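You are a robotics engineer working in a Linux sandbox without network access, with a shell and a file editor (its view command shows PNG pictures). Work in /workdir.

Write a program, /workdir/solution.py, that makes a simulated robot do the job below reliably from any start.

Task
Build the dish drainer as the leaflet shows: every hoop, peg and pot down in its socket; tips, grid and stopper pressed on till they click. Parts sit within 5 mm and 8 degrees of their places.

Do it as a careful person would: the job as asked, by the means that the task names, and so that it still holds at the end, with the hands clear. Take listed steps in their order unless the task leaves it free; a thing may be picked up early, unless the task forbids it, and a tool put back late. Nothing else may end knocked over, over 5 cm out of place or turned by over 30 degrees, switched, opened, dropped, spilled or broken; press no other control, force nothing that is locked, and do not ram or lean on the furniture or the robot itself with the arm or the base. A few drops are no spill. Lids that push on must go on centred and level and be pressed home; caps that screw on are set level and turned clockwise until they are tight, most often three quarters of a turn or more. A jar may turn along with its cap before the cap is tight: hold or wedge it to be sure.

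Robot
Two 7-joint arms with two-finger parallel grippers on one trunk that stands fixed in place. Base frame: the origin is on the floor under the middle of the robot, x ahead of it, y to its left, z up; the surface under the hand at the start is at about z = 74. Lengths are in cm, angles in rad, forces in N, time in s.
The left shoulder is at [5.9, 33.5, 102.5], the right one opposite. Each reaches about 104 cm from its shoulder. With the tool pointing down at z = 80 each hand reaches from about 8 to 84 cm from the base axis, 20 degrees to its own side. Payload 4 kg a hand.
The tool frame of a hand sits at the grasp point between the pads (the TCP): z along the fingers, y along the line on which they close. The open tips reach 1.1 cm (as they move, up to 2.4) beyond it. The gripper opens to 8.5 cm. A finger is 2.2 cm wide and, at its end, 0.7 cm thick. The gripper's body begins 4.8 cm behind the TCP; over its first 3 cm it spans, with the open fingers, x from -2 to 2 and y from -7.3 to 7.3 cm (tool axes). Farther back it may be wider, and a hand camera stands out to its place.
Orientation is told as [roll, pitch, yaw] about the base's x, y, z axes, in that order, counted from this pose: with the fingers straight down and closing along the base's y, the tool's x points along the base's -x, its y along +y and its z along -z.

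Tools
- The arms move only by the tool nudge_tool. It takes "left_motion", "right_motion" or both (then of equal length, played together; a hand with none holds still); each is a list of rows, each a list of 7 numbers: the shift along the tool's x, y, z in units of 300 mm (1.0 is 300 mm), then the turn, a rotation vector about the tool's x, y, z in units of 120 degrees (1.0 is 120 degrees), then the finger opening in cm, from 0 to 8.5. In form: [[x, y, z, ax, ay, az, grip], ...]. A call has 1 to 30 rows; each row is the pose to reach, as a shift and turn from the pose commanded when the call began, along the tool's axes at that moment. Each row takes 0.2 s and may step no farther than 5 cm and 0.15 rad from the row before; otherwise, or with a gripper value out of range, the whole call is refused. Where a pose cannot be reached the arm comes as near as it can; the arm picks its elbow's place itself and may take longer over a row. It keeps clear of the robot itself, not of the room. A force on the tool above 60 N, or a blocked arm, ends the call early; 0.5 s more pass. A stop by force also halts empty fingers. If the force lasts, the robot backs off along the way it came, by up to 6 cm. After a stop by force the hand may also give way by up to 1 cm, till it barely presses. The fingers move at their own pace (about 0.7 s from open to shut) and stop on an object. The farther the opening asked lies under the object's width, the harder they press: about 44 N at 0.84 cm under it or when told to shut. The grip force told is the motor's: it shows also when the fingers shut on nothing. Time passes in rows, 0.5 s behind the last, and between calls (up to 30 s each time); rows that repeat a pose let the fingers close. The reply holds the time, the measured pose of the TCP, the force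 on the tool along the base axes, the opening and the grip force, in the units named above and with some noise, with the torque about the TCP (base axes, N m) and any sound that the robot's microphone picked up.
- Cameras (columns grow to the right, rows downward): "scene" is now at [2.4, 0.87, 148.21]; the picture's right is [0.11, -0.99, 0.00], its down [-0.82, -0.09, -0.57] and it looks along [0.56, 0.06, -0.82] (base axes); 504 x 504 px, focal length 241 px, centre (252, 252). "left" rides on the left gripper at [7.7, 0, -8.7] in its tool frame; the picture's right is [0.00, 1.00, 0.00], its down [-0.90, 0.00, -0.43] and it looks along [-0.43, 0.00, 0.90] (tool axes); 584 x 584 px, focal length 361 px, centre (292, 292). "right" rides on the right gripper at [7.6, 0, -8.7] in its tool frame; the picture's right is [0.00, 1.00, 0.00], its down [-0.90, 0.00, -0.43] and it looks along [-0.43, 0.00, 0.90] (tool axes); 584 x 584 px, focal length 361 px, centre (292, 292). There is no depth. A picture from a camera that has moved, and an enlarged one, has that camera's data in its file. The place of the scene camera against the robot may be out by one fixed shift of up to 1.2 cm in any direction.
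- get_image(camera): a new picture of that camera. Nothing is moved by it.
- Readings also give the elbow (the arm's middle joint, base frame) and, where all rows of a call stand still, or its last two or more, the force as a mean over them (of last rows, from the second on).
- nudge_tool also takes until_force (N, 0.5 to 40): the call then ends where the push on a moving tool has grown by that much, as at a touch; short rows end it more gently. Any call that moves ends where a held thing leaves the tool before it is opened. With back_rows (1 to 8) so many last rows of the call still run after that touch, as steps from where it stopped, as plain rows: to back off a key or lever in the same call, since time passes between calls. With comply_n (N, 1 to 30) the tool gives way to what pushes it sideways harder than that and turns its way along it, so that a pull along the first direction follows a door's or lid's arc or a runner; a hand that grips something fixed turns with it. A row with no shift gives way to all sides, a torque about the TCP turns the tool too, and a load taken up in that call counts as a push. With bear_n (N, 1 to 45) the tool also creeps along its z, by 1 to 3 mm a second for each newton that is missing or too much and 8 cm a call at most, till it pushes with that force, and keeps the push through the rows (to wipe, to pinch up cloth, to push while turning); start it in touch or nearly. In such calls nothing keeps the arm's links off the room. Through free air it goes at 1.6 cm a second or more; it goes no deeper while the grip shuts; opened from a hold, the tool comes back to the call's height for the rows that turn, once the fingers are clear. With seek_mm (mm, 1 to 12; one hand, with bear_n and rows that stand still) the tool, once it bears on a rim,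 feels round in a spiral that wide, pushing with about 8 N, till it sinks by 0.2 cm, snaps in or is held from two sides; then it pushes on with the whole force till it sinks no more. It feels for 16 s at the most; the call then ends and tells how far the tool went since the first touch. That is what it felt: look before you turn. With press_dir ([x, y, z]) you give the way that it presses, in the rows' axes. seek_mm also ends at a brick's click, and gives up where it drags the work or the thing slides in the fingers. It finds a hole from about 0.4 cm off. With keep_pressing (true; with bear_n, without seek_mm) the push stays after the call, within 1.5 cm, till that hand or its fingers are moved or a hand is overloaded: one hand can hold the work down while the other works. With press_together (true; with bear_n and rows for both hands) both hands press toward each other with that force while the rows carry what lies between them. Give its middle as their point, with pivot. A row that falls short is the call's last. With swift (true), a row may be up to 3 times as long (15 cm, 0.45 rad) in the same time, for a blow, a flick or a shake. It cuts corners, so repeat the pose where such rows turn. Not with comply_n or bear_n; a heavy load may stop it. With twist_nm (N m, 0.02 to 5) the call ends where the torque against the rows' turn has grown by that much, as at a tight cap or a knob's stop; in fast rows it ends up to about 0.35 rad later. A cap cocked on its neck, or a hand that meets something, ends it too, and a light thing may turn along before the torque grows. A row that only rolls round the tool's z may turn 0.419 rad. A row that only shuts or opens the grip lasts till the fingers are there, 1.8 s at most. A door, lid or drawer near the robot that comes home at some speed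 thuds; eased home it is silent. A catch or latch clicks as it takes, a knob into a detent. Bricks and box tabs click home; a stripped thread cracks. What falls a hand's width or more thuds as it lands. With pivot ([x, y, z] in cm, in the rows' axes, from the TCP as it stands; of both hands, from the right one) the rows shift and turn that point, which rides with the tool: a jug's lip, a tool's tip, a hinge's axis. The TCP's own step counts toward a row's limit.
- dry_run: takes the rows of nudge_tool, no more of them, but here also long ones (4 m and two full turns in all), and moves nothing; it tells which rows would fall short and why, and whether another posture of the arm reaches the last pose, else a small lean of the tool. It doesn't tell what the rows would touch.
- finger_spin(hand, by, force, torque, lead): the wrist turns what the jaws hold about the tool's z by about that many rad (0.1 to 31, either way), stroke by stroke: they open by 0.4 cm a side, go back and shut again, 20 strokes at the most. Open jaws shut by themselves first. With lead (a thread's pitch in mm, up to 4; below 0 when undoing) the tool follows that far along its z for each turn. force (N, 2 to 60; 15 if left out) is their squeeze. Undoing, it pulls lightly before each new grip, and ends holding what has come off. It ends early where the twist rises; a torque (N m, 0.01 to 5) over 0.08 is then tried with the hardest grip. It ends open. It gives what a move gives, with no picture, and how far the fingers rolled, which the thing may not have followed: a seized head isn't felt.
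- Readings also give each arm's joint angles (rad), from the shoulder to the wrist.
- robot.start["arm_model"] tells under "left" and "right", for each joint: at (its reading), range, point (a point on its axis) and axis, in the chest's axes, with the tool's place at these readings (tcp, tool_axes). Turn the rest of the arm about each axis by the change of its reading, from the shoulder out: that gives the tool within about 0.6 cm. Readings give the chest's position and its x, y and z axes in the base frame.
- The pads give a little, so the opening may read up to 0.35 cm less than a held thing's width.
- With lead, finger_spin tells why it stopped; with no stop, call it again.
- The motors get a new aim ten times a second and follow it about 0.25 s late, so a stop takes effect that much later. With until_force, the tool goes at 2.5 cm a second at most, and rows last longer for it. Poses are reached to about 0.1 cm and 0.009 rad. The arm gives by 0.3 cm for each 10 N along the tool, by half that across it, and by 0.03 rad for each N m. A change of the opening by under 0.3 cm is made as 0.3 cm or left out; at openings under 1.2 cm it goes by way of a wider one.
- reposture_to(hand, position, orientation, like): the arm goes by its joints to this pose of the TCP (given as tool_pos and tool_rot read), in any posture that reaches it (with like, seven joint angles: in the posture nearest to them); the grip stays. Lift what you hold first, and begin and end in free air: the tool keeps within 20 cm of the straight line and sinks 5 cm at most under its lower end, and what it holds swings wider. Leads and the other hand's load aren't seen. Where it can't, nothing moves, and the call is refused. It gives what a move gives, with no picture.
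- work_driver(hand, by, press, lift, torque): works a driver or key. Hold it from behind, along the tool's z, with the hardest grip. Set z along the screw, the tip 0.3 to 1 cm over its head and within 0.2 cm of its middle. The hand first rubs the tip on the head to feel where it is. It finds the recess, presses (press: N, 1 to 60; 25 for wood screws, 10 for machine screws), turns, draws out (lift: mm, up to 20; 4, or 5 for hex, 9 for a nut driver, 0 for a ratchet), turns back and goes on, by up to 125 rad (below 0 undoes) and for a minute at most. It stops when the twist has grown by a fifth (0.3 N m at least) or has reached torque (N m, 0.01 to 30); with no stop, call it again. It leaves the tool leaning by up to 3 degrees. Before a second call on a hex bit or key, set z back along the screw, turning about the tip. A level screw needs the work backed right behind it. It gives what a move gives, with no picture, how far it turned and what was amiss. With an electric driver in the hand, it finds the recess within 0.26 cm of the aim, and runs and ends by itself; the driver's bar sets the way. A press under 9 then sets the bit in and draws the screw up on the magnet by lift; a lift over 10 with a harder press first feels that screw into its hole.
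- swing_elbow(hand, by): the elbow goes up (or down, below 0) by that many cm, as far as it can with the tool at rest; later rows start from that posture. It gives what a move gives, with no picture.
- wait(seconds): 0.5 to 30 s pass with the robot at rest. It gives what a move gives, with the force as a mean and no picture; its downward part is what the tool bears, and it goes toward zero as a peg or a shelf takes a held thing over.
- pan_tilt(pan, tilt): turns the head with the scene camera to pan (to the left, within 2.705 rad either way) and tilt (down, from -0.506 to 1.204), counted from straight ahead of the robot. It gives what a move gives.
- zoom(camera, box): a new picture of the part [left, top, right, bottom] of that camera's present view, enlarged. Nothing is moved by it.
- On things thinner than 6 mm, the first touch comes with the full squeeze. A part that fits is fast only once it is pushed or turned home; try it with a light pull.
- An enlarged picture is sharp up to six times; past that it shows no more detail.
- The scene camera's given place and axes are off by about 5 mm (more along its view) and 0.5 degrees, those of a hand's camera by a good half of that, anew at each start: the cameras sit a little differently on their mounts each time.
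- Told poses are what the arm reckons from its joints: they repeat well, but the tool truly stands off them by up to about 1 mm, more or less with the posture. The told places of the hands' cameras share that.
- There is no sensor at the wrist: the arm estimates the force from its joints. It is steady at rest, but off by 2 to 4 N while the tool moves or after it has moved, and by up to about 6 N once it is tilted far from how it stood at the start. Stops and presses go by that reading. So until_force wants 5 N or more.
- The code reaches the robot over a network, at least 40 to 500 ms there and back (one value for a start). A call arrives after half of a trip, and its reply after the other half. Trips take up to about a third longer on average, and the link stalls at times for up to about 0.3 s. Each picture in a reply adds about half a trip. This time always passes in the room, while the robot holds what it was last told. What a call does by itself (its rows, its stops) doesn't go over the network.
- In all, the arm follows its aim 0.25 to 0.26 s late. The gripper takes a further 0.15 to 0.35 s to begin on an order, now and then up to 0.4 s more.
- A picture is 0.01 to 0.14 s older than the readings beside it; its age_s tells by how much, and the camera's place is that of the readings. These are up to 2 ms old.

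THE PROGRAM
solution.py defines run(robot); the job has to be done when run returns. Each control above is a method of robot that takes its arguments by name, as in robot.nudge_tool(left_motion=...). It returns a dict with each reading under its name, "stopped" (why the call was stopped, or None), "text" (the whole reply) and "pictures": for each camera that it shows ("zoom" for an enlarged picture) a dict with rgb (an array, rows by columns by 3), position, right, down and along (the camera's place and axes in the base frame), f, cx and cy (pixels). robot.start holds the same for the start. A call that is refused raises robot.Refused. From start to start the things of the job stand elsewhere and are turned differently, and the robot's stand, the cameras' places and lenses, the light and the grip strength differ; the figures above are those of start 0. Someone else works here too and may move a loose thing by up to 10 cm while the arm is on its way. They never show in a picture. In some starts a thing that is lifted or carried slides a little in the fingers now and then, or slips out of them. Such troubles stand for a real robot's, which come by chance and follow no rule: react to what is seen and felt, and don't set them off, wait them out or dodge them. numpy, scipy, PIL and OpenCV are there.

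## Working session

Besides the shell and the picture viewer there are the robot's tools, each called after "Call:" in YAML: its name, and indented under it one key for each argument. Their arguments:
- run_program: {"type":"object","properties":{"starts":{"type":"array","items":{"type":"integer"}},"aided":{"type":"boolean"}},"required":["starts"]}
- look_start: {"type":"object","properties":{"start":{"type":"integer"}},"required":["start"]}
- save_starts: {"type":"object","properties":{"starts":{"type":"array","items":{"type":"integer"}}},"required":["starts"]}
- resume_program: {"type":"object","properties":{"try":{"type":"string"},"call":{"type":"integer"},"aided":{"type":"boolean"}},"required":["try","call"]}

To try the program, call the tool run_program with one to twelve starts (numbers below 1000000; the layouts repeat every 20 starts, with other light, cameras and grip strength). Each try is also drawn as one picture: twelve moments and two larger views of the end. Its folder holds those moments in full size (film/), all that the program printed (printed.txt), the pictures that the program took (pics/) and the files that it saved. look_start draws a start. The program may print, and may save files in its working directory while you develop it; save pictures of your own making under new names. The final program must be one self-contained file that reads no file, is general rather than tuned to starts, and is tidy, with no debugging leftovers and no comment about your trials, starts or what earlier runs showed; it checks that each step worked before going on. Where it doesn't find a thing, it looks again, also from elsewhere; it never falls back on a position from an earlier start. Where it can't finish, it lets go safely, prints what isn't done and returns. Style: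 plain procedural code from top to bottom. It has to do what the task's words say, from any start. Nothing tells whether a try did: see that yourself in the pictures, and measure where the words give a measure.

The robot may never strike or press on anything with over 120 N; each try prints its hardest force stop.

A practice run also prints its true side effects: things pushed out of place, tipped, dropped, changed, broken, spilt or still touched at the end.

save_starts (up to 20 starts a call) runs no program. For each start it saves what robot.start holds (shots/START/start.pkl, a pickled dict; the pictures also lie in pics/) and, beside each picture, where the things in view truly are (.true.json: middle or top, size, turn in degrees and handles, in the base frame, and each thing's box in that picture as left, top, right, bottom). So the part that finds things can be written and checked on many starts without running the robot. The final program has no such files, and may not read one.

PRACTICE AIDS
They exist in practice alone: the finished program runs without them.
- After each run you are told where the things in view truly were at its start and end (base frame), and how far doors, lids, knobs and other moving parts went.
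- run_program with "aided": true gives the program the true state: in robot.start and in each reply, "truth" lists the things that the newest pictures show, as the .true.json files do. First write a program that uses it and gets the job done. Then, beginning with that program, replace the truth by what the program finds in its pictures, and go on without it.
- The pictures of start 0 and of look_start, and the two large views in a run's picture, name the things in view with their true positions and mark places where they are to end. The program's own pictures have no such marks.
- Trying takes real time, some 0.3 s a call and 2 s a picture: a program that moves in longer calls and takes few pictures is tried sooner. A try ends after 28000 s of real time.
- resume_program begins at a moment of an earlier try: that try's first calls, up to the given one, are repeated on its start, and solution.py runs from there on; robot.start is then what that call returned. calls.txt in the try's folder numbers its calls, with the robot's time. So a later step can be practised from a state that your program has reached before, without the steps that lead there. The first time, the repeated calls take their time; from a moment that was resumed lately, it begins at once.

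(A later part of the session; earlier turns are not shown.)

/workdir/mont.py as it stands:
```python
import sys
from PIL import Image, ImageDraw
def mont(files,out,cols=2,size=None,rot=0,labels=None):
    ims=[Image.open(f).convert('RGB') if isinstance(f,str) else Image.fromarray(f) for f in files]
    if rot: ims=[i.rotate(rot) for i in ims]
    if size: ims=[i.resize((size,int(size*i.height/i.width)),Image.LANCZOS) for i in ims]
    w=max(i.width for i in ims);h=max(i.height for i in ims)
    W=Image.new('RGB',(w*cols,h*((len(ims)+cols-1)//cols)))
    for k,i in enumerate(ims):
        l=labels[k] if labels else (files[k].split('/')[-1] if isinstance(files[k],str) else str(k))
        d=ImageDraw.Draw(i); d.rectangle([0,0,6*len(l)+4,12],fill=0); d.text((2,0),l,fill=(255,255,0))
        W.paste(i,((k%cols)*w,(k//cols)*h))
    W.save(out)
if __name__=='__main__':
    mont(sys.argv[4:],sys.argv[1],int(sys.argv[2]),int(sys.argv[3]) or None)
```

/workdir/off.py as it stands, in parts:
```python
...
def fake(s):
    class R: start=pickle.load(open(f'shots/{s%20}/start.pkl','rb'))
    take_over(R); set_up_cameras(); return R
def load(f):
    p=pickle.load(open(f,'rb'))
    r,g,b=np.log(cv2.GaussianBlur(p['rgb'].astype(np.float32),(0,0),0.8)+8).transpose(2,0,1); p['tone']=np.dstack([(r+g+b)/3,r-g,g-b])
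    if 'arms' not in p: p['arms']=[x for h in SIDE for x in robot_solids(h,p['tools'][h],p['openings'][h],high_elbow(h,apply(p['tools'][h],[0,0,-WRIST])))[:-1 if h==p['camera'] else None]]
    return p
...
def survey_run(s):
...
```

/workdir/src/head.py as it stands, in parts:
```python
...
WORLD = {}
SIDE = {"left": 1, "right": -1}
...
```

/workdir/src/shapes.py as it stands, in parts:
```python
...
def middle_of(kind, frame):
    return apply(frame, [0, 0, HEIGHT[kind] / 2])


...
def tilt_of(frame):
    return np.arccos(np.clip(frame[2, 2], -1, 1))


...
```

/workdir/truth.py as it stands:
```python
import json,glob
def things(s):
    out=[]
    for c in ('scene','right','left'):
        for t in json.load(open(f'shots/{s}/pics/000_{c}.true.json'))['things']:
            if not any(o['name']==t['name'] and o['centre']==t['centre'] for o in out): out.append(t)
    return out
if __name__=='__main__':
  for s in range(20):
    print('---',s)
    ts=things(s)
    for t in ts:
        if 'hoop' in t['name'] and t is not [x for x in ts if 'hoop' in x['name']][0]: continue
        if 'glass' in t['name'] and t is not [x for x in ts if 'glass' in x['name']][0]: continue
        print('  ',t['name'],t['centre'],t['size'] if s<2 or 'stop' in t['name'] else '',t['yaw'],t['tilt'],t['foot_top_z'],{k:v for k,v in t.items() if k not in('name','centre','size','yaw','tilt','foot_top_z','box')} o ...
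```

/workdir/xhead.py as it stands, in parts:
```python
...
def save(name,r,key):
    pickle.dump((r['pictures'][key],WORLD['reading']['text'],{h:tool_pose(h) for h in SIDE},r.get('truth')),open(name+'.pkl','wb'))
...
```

```bash
cd /workdir; cat survey_exp.py; cat off.py; cat t8.py; ls; ls runs; ls runs/007_start20 | head -80
```

```text
def park_pose(hand):
    return pose([30, SIDE[hand] * 52, 108], pointing_down(SIDE[hand] * 0.7))

def tag(p, name):
    note('PIC', p['n'], name)
    return p

def run(robot):
    take_over(robot); set_up_cameras()
    for hand in SIDE: move(hand, [park_pose(hand)], step=4.8)
    p = tag(snapshot('scene'), 'scene')
    base = find_base_roughly(p)
    p = tag(snapshot('scene', apply(base, box_round([0, 0, 1], [19, 14, 1]))), 'scene_base')
    tries = [(socket_marks(p, b, list(SOCKETS), 1.5, 0.06), b) for b in (base, base @ pose(rotation=yawed(np.pi)))]
    (score, marks), base = max(tries, key=lambda t: t[0][0])
    note('flip', [t[0][0] for t in tries], len(marks))
    base = fit_base(p, marks, base)
    S = [(p, marks)]
    c = base[:3, 3]
    tag(snapshot('scene', box_round([c[0], 42, 79], [18, 18, 5])), 'scene_left')
    tag(snapshot('scene', box_round([c[0] - 12, -26, 76], [17, 24, 2])), 'scene_near')
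    tag(snapshot('scene', box_round([c[0] + 14, -26, 76], [17, 24, 2])), 'scene_far')
    tag(snapshot('scene', box_round([c[0] + 22, c[1], 85], [10, 24, 14])), 'scene_leaflet')
    seen = []
    for hand in SIDE:
        s = SIDE[hand]
        for k, yaw in enumerate((0.3, 1.6, 2.9)):
            move(hand, [viewing_pose(hand, c + [0, 0, 2], 38, pointing_down(s * yaw), -0.15)], step=4.8, rest=1)
            p = tag(snapshot(hand), 'cal_%s%d' % (hand, k))
            score, marks = socket_marks(p, base, list(SOCKETS), 3, 0.04)
            note(score, len(marks)); S.append((p, marks))
        for k, yaw in enumerate((2.9, 1.6, 0.3)):
            move(hand, [viewing_pose(hand, [c[0], 41 if s > 0 else -25, 76], 46, pointing_down(s * yaw), -0.15)], step=4.8, rest=1)
            p = tag(snapshot(hand), 'over_%s%d' % (hand, k))
            seen += p['truth']
        if hand == 'left':
            hoops = [t for t in p['truth'] if 'hoop' in t['name']]
            for t in (hoops[0], hoops[-1]):
                move(hand, [viewing_pose(hand, t['centre'], 30, pointing_down(0.8))], step=4.8, rest=1)
                tag(snapshot(hand, box_round(t['centre'], 6)), 'close_hoop')
            move(hand, [park_pose(hand)], step=4.8)
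    base = calibrate(S, base)
    pickle.dump((base, WORLD['mount']), open('calib.pkl', 'wb'))
    todo = []
    for t in seen:
        if any(n in t['name'] for n in ('tip', 'stopper', 'grid', 'pot', 'peg')) and not any(o['name'] == t['name'] and np.allclose(o['centre'], t['centre'], atol=0.5) for o in todo):
            todo.append(t)
    todo = [t for t in todo if t['name'] != 'glass peg'] + [t for t in todo if t['name'] == 'glass peg'][:1]
    while todo:
        t = min(todo, key=lambda t: np.linalg.norm(t['centre'] - tool_pose('right')[:3, 3])); todo.remove(t)
        for yaw in (-0.6, -1.7)[::1 if len(todo) % 2 else -1]:
            move('right', [viewing_pose('right', t['centre'], 31, pointing_down(yaw))], step=4.8, rest=1)
            tag(snapshot('right', box_round(t['centre'], max(t['size']) / 2 + 2)), 'close_' + t['name'].replace(' ', '_'))
import os,pickle,glob,sys,time
os.environ['OFFLINE']='1'
for f in 'head motion shapes sight parts plan job debug'.split():
    if os.path.exists(f'/workdir/src/{f}.py'): exec(compile(open(f'/workdir/src/{f}.py').read(),f'/workdir/src/{f}.py','exec'))
from mont import mont
import truth
def fake(s):
    class R: start=pickle.load(open(f'shots/{s%20}/start.pkl','rb'))
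    take_over(R); set_up_cameras(); return R
def load(f):
    p=pickle.load(open(f,'rb'))
    r,g,b=np.log(cv2.GaussianBlur(p['rgb'].astype(np.float32),(0,0),0.8)+8).transpose(2,0,1); p['tone']=np.dstack([(r+g+b)/3,r-g,g-b])
    if 'arms' not in p: p['arms']=[x for h in SIDE for x in robot_solids(h,p['tools'][h],p['openings'][h],high_elbow(h,apply(p['tools'][h],[0,0,-WRIST])))[:-1 if h==p['camera'] else None]]
    return p
def pics(run):
    out={}
    for l in open(f'{run}/log.txt'):
        if l.startswith('PIC'):
            _,n,name=l.split(); out.setdefault(name,[]).append(f'{run}/p{int(n):03d}.pkl')
    return out
def survey_run(s):
    run=glob.glob(f'runs/00[789]_start{20+s}')[0]; fake(s)
    base,mount=pickle.load(open(run+'/calib.pkl','rb')); WORLD['mount']=mount; WORLD['base']=base
    P=pics(run); T=[]
    for n,fs in P.items():
        for f in fs:
            for t in pickle.load(open(f,'rb'))['truth'] or []:
                if not any(o['name']==t['name'] and np.allclose(o['centre'],t['centre'],atol=0.5) for o in T): T.append(t)
    return P,T
NAMES={'drain stopper':'stopper','glass peg':'peg','peg tip':'tip','cutlery grid':'grid'}
def kind_of(t): return NAMES.get(t['name'],t['name'])
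def true_pose(t):
    return pose([*t['centre'][:2],t['centre'][2]-t['size'][2]/2],yawed(np.radians(t['yaw'])))
def draw_solids(p,solids,im):
    for F,h,r in solids:
        a=np.arange(24)*np.pi/12; ring=np.c_[np.sign(np.cos(a+.01))*h[0]+r*np.cos(a),np.sign(np.sin(a+.01))*h[1]+r*np.sin(a)]
        pts=np.r_[np.c_[ring,np.full(24,h[2])],np.c_[ring,np.full(24,-h[2])]]
        u=project(p,apply(F,pts)); cv2.polylines(im,[cv2.convexHull(((u-.5)*16).astype(np.int32))],True,(0,255,0),1,cv2.LINE_AA,4)
def bright(p,g=.6): return np.clip(255*(p['rgb']/255)**g,0,255).astype(np.uint8)

def draw_part(p,kind,F,im,col=(255,0,255)):
    pts,u,n,sh=outline(p,kind,F,packed(p['arms']))
    for x in u: cv2.circle(im,tuple(((x-.5)*16).astype(int).tolist()),12,col,-1,cv2.LINE_AA,4)
def prepare(s):
    P,T=survey_run(s)
    for n in ('scene_base','cal_left0','cal_right0'): note_grey(load(P[n][0]))
    return P,T
exec(open('off.py').read())
import io
V=len(sys.argv)>2
if not V: LOG=io.StringIO()
for s in eval(sys.argv[1]):
    P,T=prepare(s); p=load(P['scene'][0]); t0=time.time(); find_table([p]); WORLD['leaflet']=find_leaflet(p); c=WORLD['base'][:3,3]
    front=np.flatnonzero(WORLD['table'][:,90,0]>0)[0]-c[0]
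    L=[load(P[n][0]) for n in ('scene_left','over_left0','over_left1','over_left2')]; R=[load(P[n][0]) for n in ('scene_near','scene_far','over_right0','over_right1','over_right2')]
    for k in ('low hoop','tall hoop'): search(k,L,[c[0]-22,c[1]+12],[c[0]+25,c[1]+52],3)
    lo,hi=[c[0]-28,-55],[c[0]+30,c[1]-10]
    search('peg',R,lo,hi,3); find_boards()
    for k in ('brush pot','cutlery pot','grid','tip','stopper'): search(k,R,lo,hi,COUNTS[k])
    out=[]; worst={}
    for part in WORLD['parts']:
        k=part['kind']; m=middle_of(k,part['pose']); ts=[t for t in T if kind_of(t)==k]; tl=np.degrees(tilt_of(part['pose']))
        if not ts: out+=[f"{k}? {m.round(1)} {tl:.0f} s{part['score']:.2f}"]*int(tl>1 or part['score']<.7); continue
        t=min(ts,key=lambda t:np.linalg.norm(t['centre']-m)); e=m-t['centre']
        if np.linalg.norm(e)>.3 or abs(tl-t['tilt'])>3 or part['score']<.55: out.append(f"{k} e{e.round(1)} {tl:.0f}/{t['tilt']} s{part['score']:.2f}")
    print(s,f'{time.time()-t0:.0f}s f{front:.0f} n',len(WORLD['parts']),'; '.join(out),flush=True)
    pickle.dump({k:WORLD[k] for k in ('parts','boards','leaflet','table')},open(f'v/world{s}.pkl','wb'))
build.sh
exp.py
exp2.py
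log.txt
mont.py
obs.pkl
off.py
pics
runs
shots
solution.py
src
start0
survey_exp.py
t1.py
t2.py
t3.py
t4.py
t5.py
t6.py
t7.py
t8.py
truth.py
v
xhead.py
xlib.py
002_start0
003_start0
004_start0
005_start0
006_start4
007_start21
007_start22
007_start23
008_start20
008_start24
008_start25
008_start26
008_start27
008_start28
008_start29
008_start30
008_start31
008_start32
008_start33
008_start34
009_start35
009_start36
009_start37
009_start38
009_start39
010_start4
011_start8ls: cannot access 'runs/007_start20': No such file or directory
```

View /workdir/start0/pics/000_scene.png

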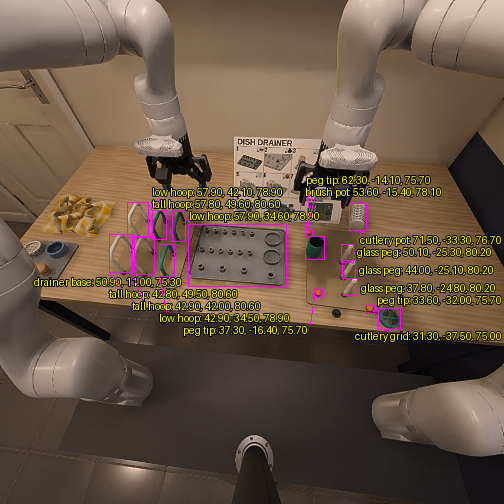

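```bash
cd /workdir; cat > t9.py <<'EOF'
exec(open('off.py').read())
for s in range(20):
    P,T=survey_run(s); W=pickle.load(open(f'v/world{s}.pkl','rb')); b=WORLD['base']
    o=[]
    for p in W['parts']:
        k=p['kind']; m=middle_of(k,p['pose'])
        if 'hoop' in k or k=='peg': continue
        o.append(f"{k[:3]}({m[0]:.0f},{m[1]:.0f}"+(f",t{np.degrees(tilt_of(p['pose'])):.0f}" if tilt_of(p['pose'])>.05 else '')+")")
    pg=[p['pose'][:2,3].round().astype(int).tolist() for p in W['parts'] if p['kind']=='peg']
    hb=W['boards']['hoops'][0]
    L=W['leaflet']
    print(s,'base',b[:2,3].round(),round(np.degrees(np.arctan2(b[1,0],b[0,0]))),'hb',hb[:2,3].round(),'leaf',L[:2,3].round(),round(np.arctan2(L[1,0],L[0,0]),2),'pegs',sorted(pg)[1],' '.join(o))
EOF
python3 t9.py; cat exp.py | head -120
```

```text
0 base [51. 11.] -90 hb [50. 42.] leaf [69. -5.] 0.04 pegs [44, -25] bru(53,-15) cut(71,-33,t90) gri(31,-37,t11) tip(37,-16) tip(33,-32) tip(62,-14) sto(31,-22)
1 base [37.  3.] -86 hb [38. 38.] leaf [61.  7.] -0.18 pegs [33, -29] bru(41,-21) cut(60,-32,t90) gri(33,-40,t4) tip(19,-26,t180) tip(46,-36) tip(21,-20) sto(44,-29)
2 base [36.  1.] -177 hb [38. 38.] leaf [63.  4.] 0.1 pegs [34, -29] bru(35,-17) cut(56,-42,t12) gri(55,-30) tip(44,-30) tip(34,-25) tip(23,-23,t19) sto(46,-45,t113)
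3 base [48.  2.] 173 hb [48. 31.] leaf [69. -4.] 0.0 pegs [42, -28] bru(61,-20) cut(56,-30) gri(46,-39,t4) tip(48,-22) tip(44,-17) tip(64,-45,t135) sto(62,-33)
4 base [40.  8.] -82 hb [38. 41.] leaf [61.  6.] 0.04 pegs [34, -27] bru(54,-21) cut(53,-37,t180) gri(42,-34,t4) tip(37,-22) tip(42,-22) tip(32,-15) sto(53,-15)
5 base [62.  9.] -96 hb [59. 42.] leaf [79.  4.] 0.02 pegs [53, -24] bru(66,-17) cut(70,-34) gri(56,-37,t14) tip(44,-18) tip(48,-13) tip(76,-13,t180) sto(55,-17)
6 base [48.  7.] 2 hb [50. 36.] leaf [73.  7.] -0.16 pegs [44, -25] bru(58,-14) cut(56,-33,t180) gri(47,-38,t16) tip(47,-15) tip(36,-35) tip(39,-29) sto(49,-30)
7 base [58.  3.] -88 hb [59. 35.] leaf [79.  3.] -0.04 pegs [53, -30] bru(65,-26) cut(43,-37) gri(58,-39) tip(78,-25,t180) tip(68,-41) tip(74,-20) sto(76,-31)
8 base [48.  5.] -89 hb [48. 39.] leaf [70.  3.] 0.04 pegs [44, -27] bru(40,-38) cut(65,-25) gri(58,-38) tip(40,-31) tip(59,-16) tip(58,-20) sto(46,-15)
9 base [43. 15.] -90 hb [38. 46.] leaf [61.  6.] 0.12 pegs [34, -20] bru(29,-11) cut(62,-20,t90) gri(37,-28) tip(44,-17) tip(29,-31) tip(47,-4,t135) sto(29,-25)
10 base [53. -2.] -90 hb [53. 29.] leaf [77.  3.] 0.02 pegs [48, -35] bru(68,-30) cut(72,-39,t166) gri(54,-45) tip(57,-23) tip(59,-30) tip(51,-19,t180) sto(71,-48)
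11 base [43.  2.] -91 hb [38. 35.] leaf [59. 16.] 0.0 pegs [33, -29] bru(53,-22) cut(48,-31) gri(30,-38,t5) tip(41,-18) tip(39,-35) tip(50,-42,t90) sto(56,-28)
12 base [53.  2.] -94 hb [48. 35.] leaf [71. -8.] -0.06 pegs [43, -30] bru(31,-28,t15) cut(67,-36,t13) gri(55,-36) tip(44,-20) tip(63,-42) tip(29,-37,t135) sto(38,-21)
13 base [58. 10.] -90 hb [54. 43.] leaf [79.  2.] 0.18 pegs [47, -26] bru(69,-21,t10) cut(66,-30) gri(51,-37) tip(40,-10) tip(38,-21,t167) tip(37,-33,t166) sto(52,-14)
14 base [44. 13.] -91 hb [44. 44.] leaf [68.  8.] 0.1 pegs [38, -19] bru(58,-12) cut(62,-26,t13) gri(43,-32,t17) tip(28,-8) tip(53,-5,t135) tip(26,-30,t22) sto(43,-9)
15 base [43.  2.] 8 hb [44. 33.] leaf [66.  7.] 0.14 pegs [39, -26] bru(57,-17) cut(59,-30) gri(46,-34) tip(36,-23) tip(32,-30) tip(50,-22) sto(36,-37)
16 base [58.  5.] -92 hb [64. 38.] leaf [82. -6.] 0.16 pegs [52, -31] bru(68,-25) cut(72,-34) gri(45,-42) tip(48,-21) tip(54,-41) tip(77,-41,t180) sto(65,-39)
17 base [50.  1.] -95 hb [48. 36.] leaf [69. -8.] 0.08 pegs [42, -34] bru(42,-27) cut(59,-26) gri(47,-40) tip(41,-19,t180) tip(33,-26) tip(60,-33) sto(49,-23)
18 base [59.  4.] 100 hb [59. 38.] leaf [83. -1.] 0.22 pegs [53, -29] bru(72,-24) cut(61,-37) gri(48,-39,t4) tip(53,-26) tip(41,-20) tip(41,-36,t135) sto(72,-44,t113)
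19 base [43.  6.] -1 hb [43. 38.] leaf [65. 17.] -0.12 pegs [37, -28] bru(36,-36) cut(54,-36) gri(44,-36) tip(27,-12) tip(47,-25) tip(52,-22) sto(30,-32)
def tipz(op): return 1.1+np.sqrt(5.75**2-(op/2-.57)**2)-4.4
def run(robot):
    take_over(robot)
    T=robot.start['truth']
    g=lambda n:[t for t in T if t['name']==n]
    bt=g('drainer base')[0]; B=pose([*bt['centre'][:2],74],yawed(np.radians(bt['yaw'])))
    def near(name,X):
        ts=[t for t in WORLD['reading']['truth'] if t['name']==name]
        return min(ts,key=lambda t:np.linalg.norm(np.array(t['centre'])[:2]-X[:2])) if ts else None
    SHOW=np.array([42,-12,112.])
    def park(h): move(h,[shifted(WORLD['aim'][h],[0,0,max(0,104-WORLD['aim'][h][2,3])]),pose([35,SIDE[h]*45,106],pointing_down(SIDE[h]*0.7))])
    def helper():
        move('left',[view_pose(SHOW+[0,0,-3],26,pointing_down(-0.6,0)@np.eye(3))])
    def do(hand,name,foot,width,hold,target,yaw0,yaw1,entry,click,show=None,roll=0):
        say('==',name,foot,target)
        R0=pointing_down(yaw0,0,roll); R1=pointing_down(yaw1,0,roll)
        off=lambda R:np.array([0,0,hold])-R[:,2]*tipz(width)
        G=pose(foot+off(R0),R0); up=104
        move(hand,[pose([*G[:2,3],up],R0)],min(8.5,width+1.4)); move(hand,[shifted(G,[0,0,3])],rest=1); move(hand,[G],step=1,until_force=10)
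        set_fingers(hand,0)
        move(hand,[shifted(G,[0,0,3])],step=1); move(hand,[pose([*G[:2,3],up],R0)])
        if show:
            move(hand,[pose(SHOW,pointing_down(0))],rest=1)
            zoom_on(hand,apply(tool_pose(hand),[0,0,2.4+hold/2]),max(3,hold*.7),show+'_own')
            zoom_on('left',apply(tool_pose(hand),[0,0,2.4+hold/2-.5]),max(2.2,hold*.6+1.5),show+'_side')
            move(hand,[pose(SHOW,pointing_down(0,0,0.7))],rest=1)
            zoom_on('left',apply(tool_pose(hand),[0,0,2.4+hold]),max(2.2,width*.7),show+'_under')
        P=pose(target+off(R1),R1)
        move(hand,[pose([*P[:2,3],up],R1)]); move(hand,[shifted(P,[0,0,entry+.7])],rest=1)
        t=near(name,target); say('  truth above',t and (t['centre'],t['yaw'],t['tilt'],t['foot_top_z']))
        if t:
            c=np.array(t['centre']); P=shifted(P,[target[0]-c[0],target[1]-c[1],0]); move(hand,[shifted(P,[0,0,entry+.6])])
        move(hand,[shifted(P,[0,0,-.6])],step=0.3,until_force=10)
        t=near(name,target); say('  truth in',t and (t['centre'],t['yaw'],t['tilt'],t['foot_top_z']))
        for n in ((15,25,35,45) if click else (15,)):
            r=move(hand,[WORLD['aim'][hand]],rest=4,bear_n=n)
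            t=near(name,target); say('  truth pressed',t and (t['centre'],t['yaw'],t['tilt'],t['foot_top_z']))
            if 'click' in r['text']: break
        set_fingers(hand,width+1.0)
        move(hand,[shifted(WORLD['aim'][hand],[0,0,3])],step=1); move(hand,[pose([*P[:2,3],up],R1)])
        t=near(name,target); say('  truth end',t and (t['centre'],t['yaw'],t['tilt'],t['foot_top_z'],apply(inverse(B),t['centre'])))
        return t
    ft=lambda t:np.array([*t['centre'][:2],t['foot_top_z'][0]])
    by=np.radians(bt['yaw'])+np.pi/2
    park('left'); park('right')
    order('get_image',camera='scene')
    X=np.array([51.5,-15.,76]); move('right',[view_pose(X,24,pointing_down(0,0.3),-.2)],rest=2)
    P=zoom_on('right',X,6,'st'); m=(P['rgb'].max(2)<75).astype('u1'); n,lab,st,ce=cv2.connectedComponentsWithStats(m); k=1+st[1:,4].argmax()
    d=P['along']+P['right']*(ce[k,0]-P['cx'])/P['f']+P['down']*(ce[k,1]-P['cy'])/P['f']; X=P['position']+d*(76-P['position'][2])/d[2]; X[2]=74.8
    hp=view_pose(SHOW+[0,0,-3],27,pointing_down(np.pi/2,1.55),-.45); say(hp)
    move('left',[pose([40,30,112],pointing_down(np.pi/2,0.5)),hp])
    do('right','drain stopper',X,1.5,1.45,apply(B,[11.7,-8.5,.6]),0,0,1.2,True,'stopper')
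    move('left',[pose([40,30,112],pointing_down(np.pi/2,0.5))])
    park('right')
    hs=sorted(g('tall hoop'),key=lambda t:-t['centre'][1])+g('low hoop')
    for k,t in enumerate(hs):
        do('left',t['name'],ft(t),1.2,t['size'][2]-1.6,apply(B,[-13.8+3.5*k,4,1.0]),np.radians(t['yaw']+90),by,1.6,False,None,-0.35 if k==3 else 0)
    park('left'); move('left',[pose([40,30,112],pointing_down(np.pi/2,0.5)),hp]); order('get_image',camera='scene')
    pegs=[]
    for k,t in enumerate(g('glass peg')):
        pegs.append(do('right','glass peg',ft(t),1.5,7.8,apply(B,[-12.5+7.5*k,-7.8,1.0]),-.3,by,1.6,False,'peg' if k==0 else None))
    for k,t in enumerate(g('peg tip')):
        do('right','peg tip',ft(t),2.1,.3,np.array([*pegs[k]['centre'][:2],pegs[k]['foot_top_z'][1]-.9]),-.3,by,1.0,True,'tip' if k==0 else None)
    pot=do('right','cutlery pot',ft(g('cutlery pot')[0]),5.3,7.5,apply(B,[11.7,6.8,1.0]),-1.5,by-np.pi/2,1.5,False,'cut')
    do('right','cutlery grid',ft(g('cutlery grid')[0]),6.0,.2,np.array([*pot['centre'][:2],pot['foot_top_z'][1]-.8]),-1.5,by,1.0,True,'grid')
    do('right','brush pot',ft(g('brush pot')[0]),5.3,4.5,apply(B,[11.7,-1.2,1.0]),0,by,1.5,False,'brush')
    park('right'); move('left',[pose([40,30,112],pointing_down(np.pi/2,0.5))]); park('left')
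```

```bash
cd /workdir; python3 - <<'EOF'
from PIL import Image
import pickle
ims=[Image.open(f'shots/{s}/pics/000_scene.png') for s in (1,2,5,10,18,9)]
W=Image.new('RGB',(3*620,2*400))
for i,im in enumerate(ims): W.paste(im.crop((20,110,484,410)).resize((620,400)),(i%3*620,i//3*400))
W.save('v/m.png')
EOF
```

```text
(no output)
```

View /workdir/v/m.png

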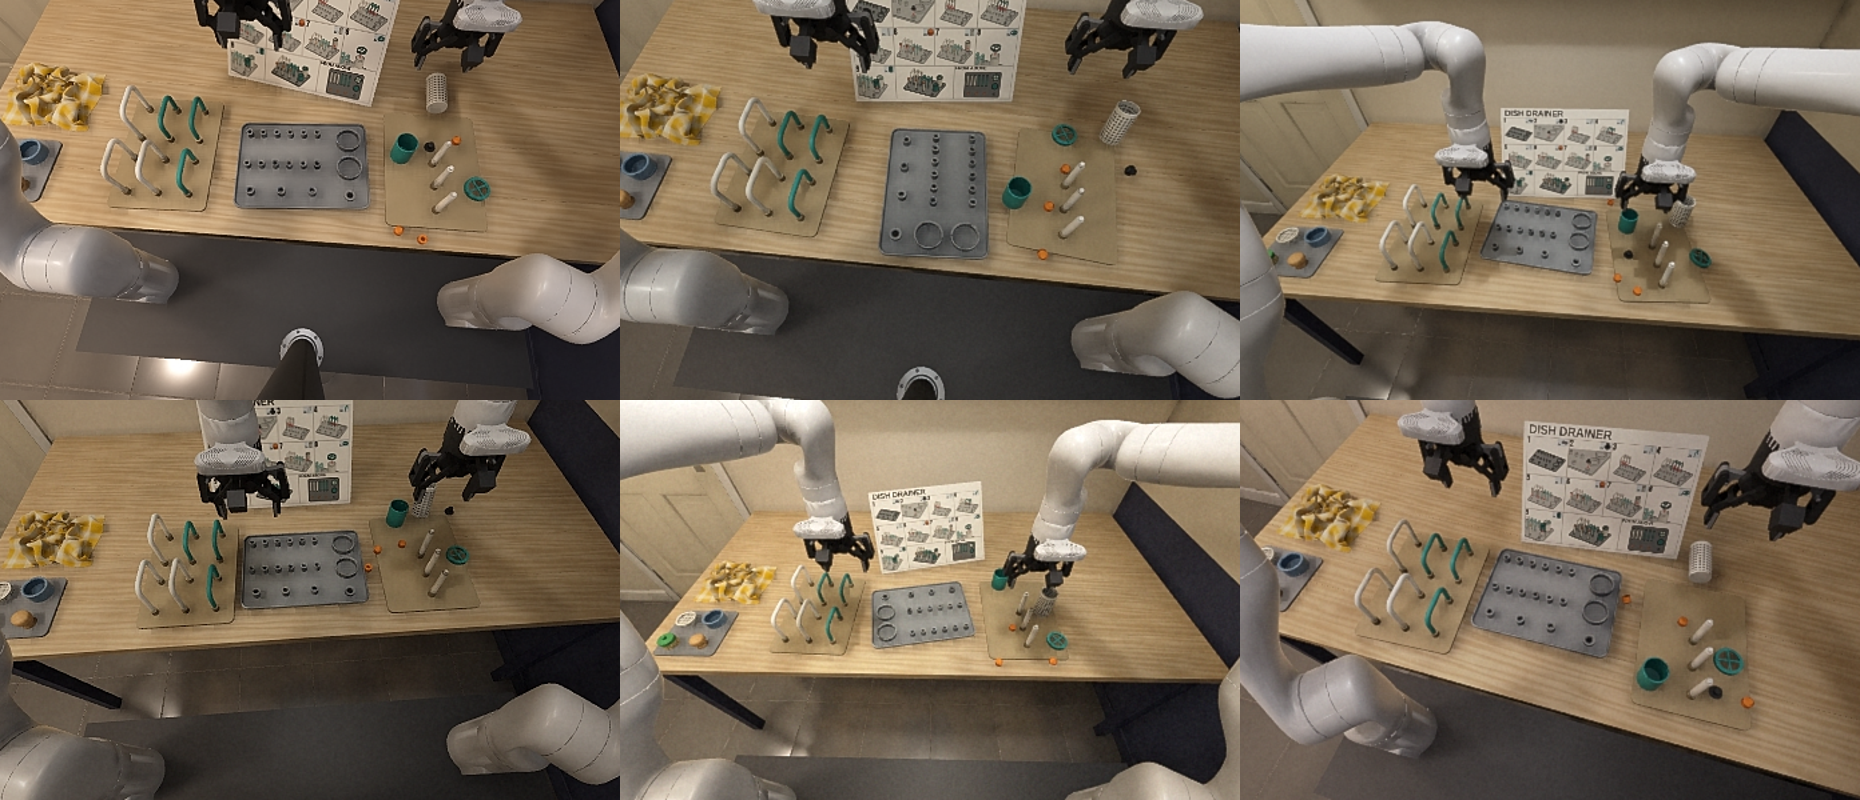

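```bash
cd /workdir; cat > t9.py <<'EOF'
exec(open('off.py').read())
R=fake(0)
for h in SIDE:
    m=R.start['arm_model'][h]
    print(h,[np.round(j['range'],2).tolist() for j in (m['joints'] if 'joints' in m else m)])
for s in range(0,20,2):
    R=fake(s); print(s,[ (R.start[h+'_tool_pos'],round(R.start[h+'_tool_rot'][2],2),R.start[h+'_joint angles'][6]) for h in SIDE], R.start['head pan, tilt'] if 'head pan, tilt' in R.start else '')
print(R.start.keys())
EOF
python3 t9.py; ls runs/011_start8 runs/006_start4 | head -50; grep -n "dry_run" -A2 runs/010_start4/calls.txt | head -8 | cut -c1-400; grep -i "short" runs/010_start4/*.txt | head -3 | cut -c1-500
```

```text
runs/006_start4:
brush_own.pkl
brush_side.pkl
brush_under.pkl
calls.txt
cut_own.pkl
cut_side.pkl
cut_under.pkl
film
film.png
grid_own.pkl
grid_side.pkl
grid_under.pkl
log.txt
peg_own.pkl
peg_side.pkl
peg_under.pkl
pics
printed.txt
solution.py
st.pkl
stopper_own.pkl
stopper_side.pkl
stopper_under.pkl
tip_own.pkl
tip_side.pkl
tip_under.pkl

runs/011_start8:
calls.txt
film
film.png
log.txt
p001.pkl
p002.pkl
p003.pkl
p004.pkl
p005.pkl
p006.pkl
pics
printed.txt
solution.py
16:16 30.9 s dry_run
17:17 31.3 s dry_run
runs/010_start4/log.txt:['stopped', 'text', 'right hand would fall short', 'truth', 'pictures'] right hand would fall short: row 3 (row 3: the arm would meet the robot's body; short by 52.4 cm and 0.0 rad; another posture of the arm reaches the last pose)Traceback (most recent call last):
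  File "/workdir/t9.py", line 5, in <module>
    print(h,[np.round(j['range'],2).tolist() for j in (m['joints'] if 'joints' in m else m)])
                      ~^^^^^^^^^
TypeError: string indices must be integers, not 'str'
```

```bash
cd /workdir; cat > t9.py <<'EOF'
exec(open('off.py').read())
R=fake(0)
for h in SIDE:
    m=R.start['arm_model'][h]
    print(h,str(m)[:300]); 
    for k,v in m.items():
        if k=='range': print(v)
for s in range(0,20,3):
    R=fake(s); print(s,[ (R.start[h+'_tool_pos'],round(R.start[h+'_tool_rot'][2],2),R.start[h+'_joint angles'][6]) for h in SIDE])
print(R.start.keys())
EOF
python3 t9.py; cat runs/010_start4/printed.txt | cut -c1-300 | head; cat runs/010_start4/calls.txt | head -5; cat truth.py
```

```text
left {'at': [-0.12654, 0.36285, -0.49567, 1.43571, 0.17366, 1.38666, 2.76792], 'range': [[-3.05433, 3.05433], [-2.19911, 2.19911], [-3.05433, 3.05433], [0.03491, 2.53073], [-3.05433, 3.05433], [-2.04204, 2.04204], [-3.05433, 3.05433]], 'point': [[6.0, 33.0, -12.84], [5.93, 33.53, 0.0], [13.26, 35.11, 19.
[[-3.05433, 3.05433], [-2.19911, 2.19911], [-3.05433, 3.05433], [0.03491, 2.53073], [-3.05433, 3.05433], [-2.04204, 2.04204], [-3.05433, 3.05433]]
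right {'at': [0.19932, 0.36093, -0.47508, 1.34774, 0.16162, 1.47044, 2.47959], 'range': [[-3.05433, 3.05433], [-2.19911, 2.19911], [-3.05433, 3.05433], [0.03491, 2.53073], [-3.05433, 3.05433], [-2.04204, 2.04204], [-3.05433, 3.05433]], 'point': [[6.0, -33.0, -12.84], [6.11, -33.53, 0.0], [13.51, -32.68, 1
[[-3.05433, 3.05433], [-2.19911, 2.19911], [-3.05433, 3.05433], [0.03491, 2.53073], [-3.05433, 3.05433], [-2.04204, 2.04204], [-3.05433, 3.05433]]
0 [([48.99, 23.59, 105.32], 0.0, 2.768), ([44.63, -10.83, 108.0], 0.0, 2.48)]
3 [([43.68, 14.4, 108.17], 0.01, 2.564), ([48.12, -25.18, 103.94], -0.0, 2.442)]
6 [([43.88, 13.75, 105.96], 0.0, 2.498), ([43.15, -15.89, 108.01], 0.0, 2.494)]
9 [([45.58, 29.75, 104.83], 0.0, 2.594), ([43.34, -15.56, 109.09], -0.0, 2.482)]
12 [([43.28, 15.53, 109.35], 0.0, 2.538), ([48.45, -31.27, 100.01], 0.0, 2.454)]
15 [([50.74, 19.52, 100.56], 0.0, 2.581), ([49.67, -22.07, 100.55], 0.0, 2.48)]
18 [([50.3, 20.44, 104.5], 0.0, 2.669), ([48.73, -24.1, 100.99], 0.0, 2.506)]
dict_keys(['stopped', 'text', 'time_s', 'left_tool_pos', 'left_tool_rot', 'left_ft_force', 'left_wrist_torque', 'left_opening', 'left_gripper_force', 'left_joint angles', 'left_elbow', 'right_tool_pos', 'right_tool_rot', 'right_ft_force', 'right_wrist_torque', 'right_opening', 'right_gripper_force', 'right_joint angles', 'right_elbow', 'chest position', 'chest axes', 'head pan, tilt', 'pictures', 'arm_model'])
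1 3.4 s nudge_tool
2 8.6 s nudge_tool
3 10.8 s nudge_tool
4 11.2 s zoom
5 13.3 s nudge_tool
import json,glob
def things(s):
    out=[]
    for c in ('scene','right','left'):
        for t in json.load(open(f'shots/{s}/pics/000_{c}.true.json'))['things']:
            if not any(o['name']==t['name'] and o['centre']==t['centre'] for o in out): out.append(t)
    return out
if __name__=='__main__':
  for s in range(20):
    print('---',s)
    ts=things(s)
    for t in ts:
        if 'hoop' in t['name'] and t is not [x for x in ts if 'hoop' in x['name']][0]: continue
        if 'glass' in t['name'] and t is not [x for x in ts if 'glass' in x['name']][0]: continue
        print('  ',t['name'],t['centre'],t['size'] if s<2 or 'stop' in t['name'] else '',t['yaw'],t['tilt'],t['foot_top_z'],{k:v for k,v in t.items() if k not in('name','centre','size','yaw','tilt','foot_top_z','box')} or '')
```

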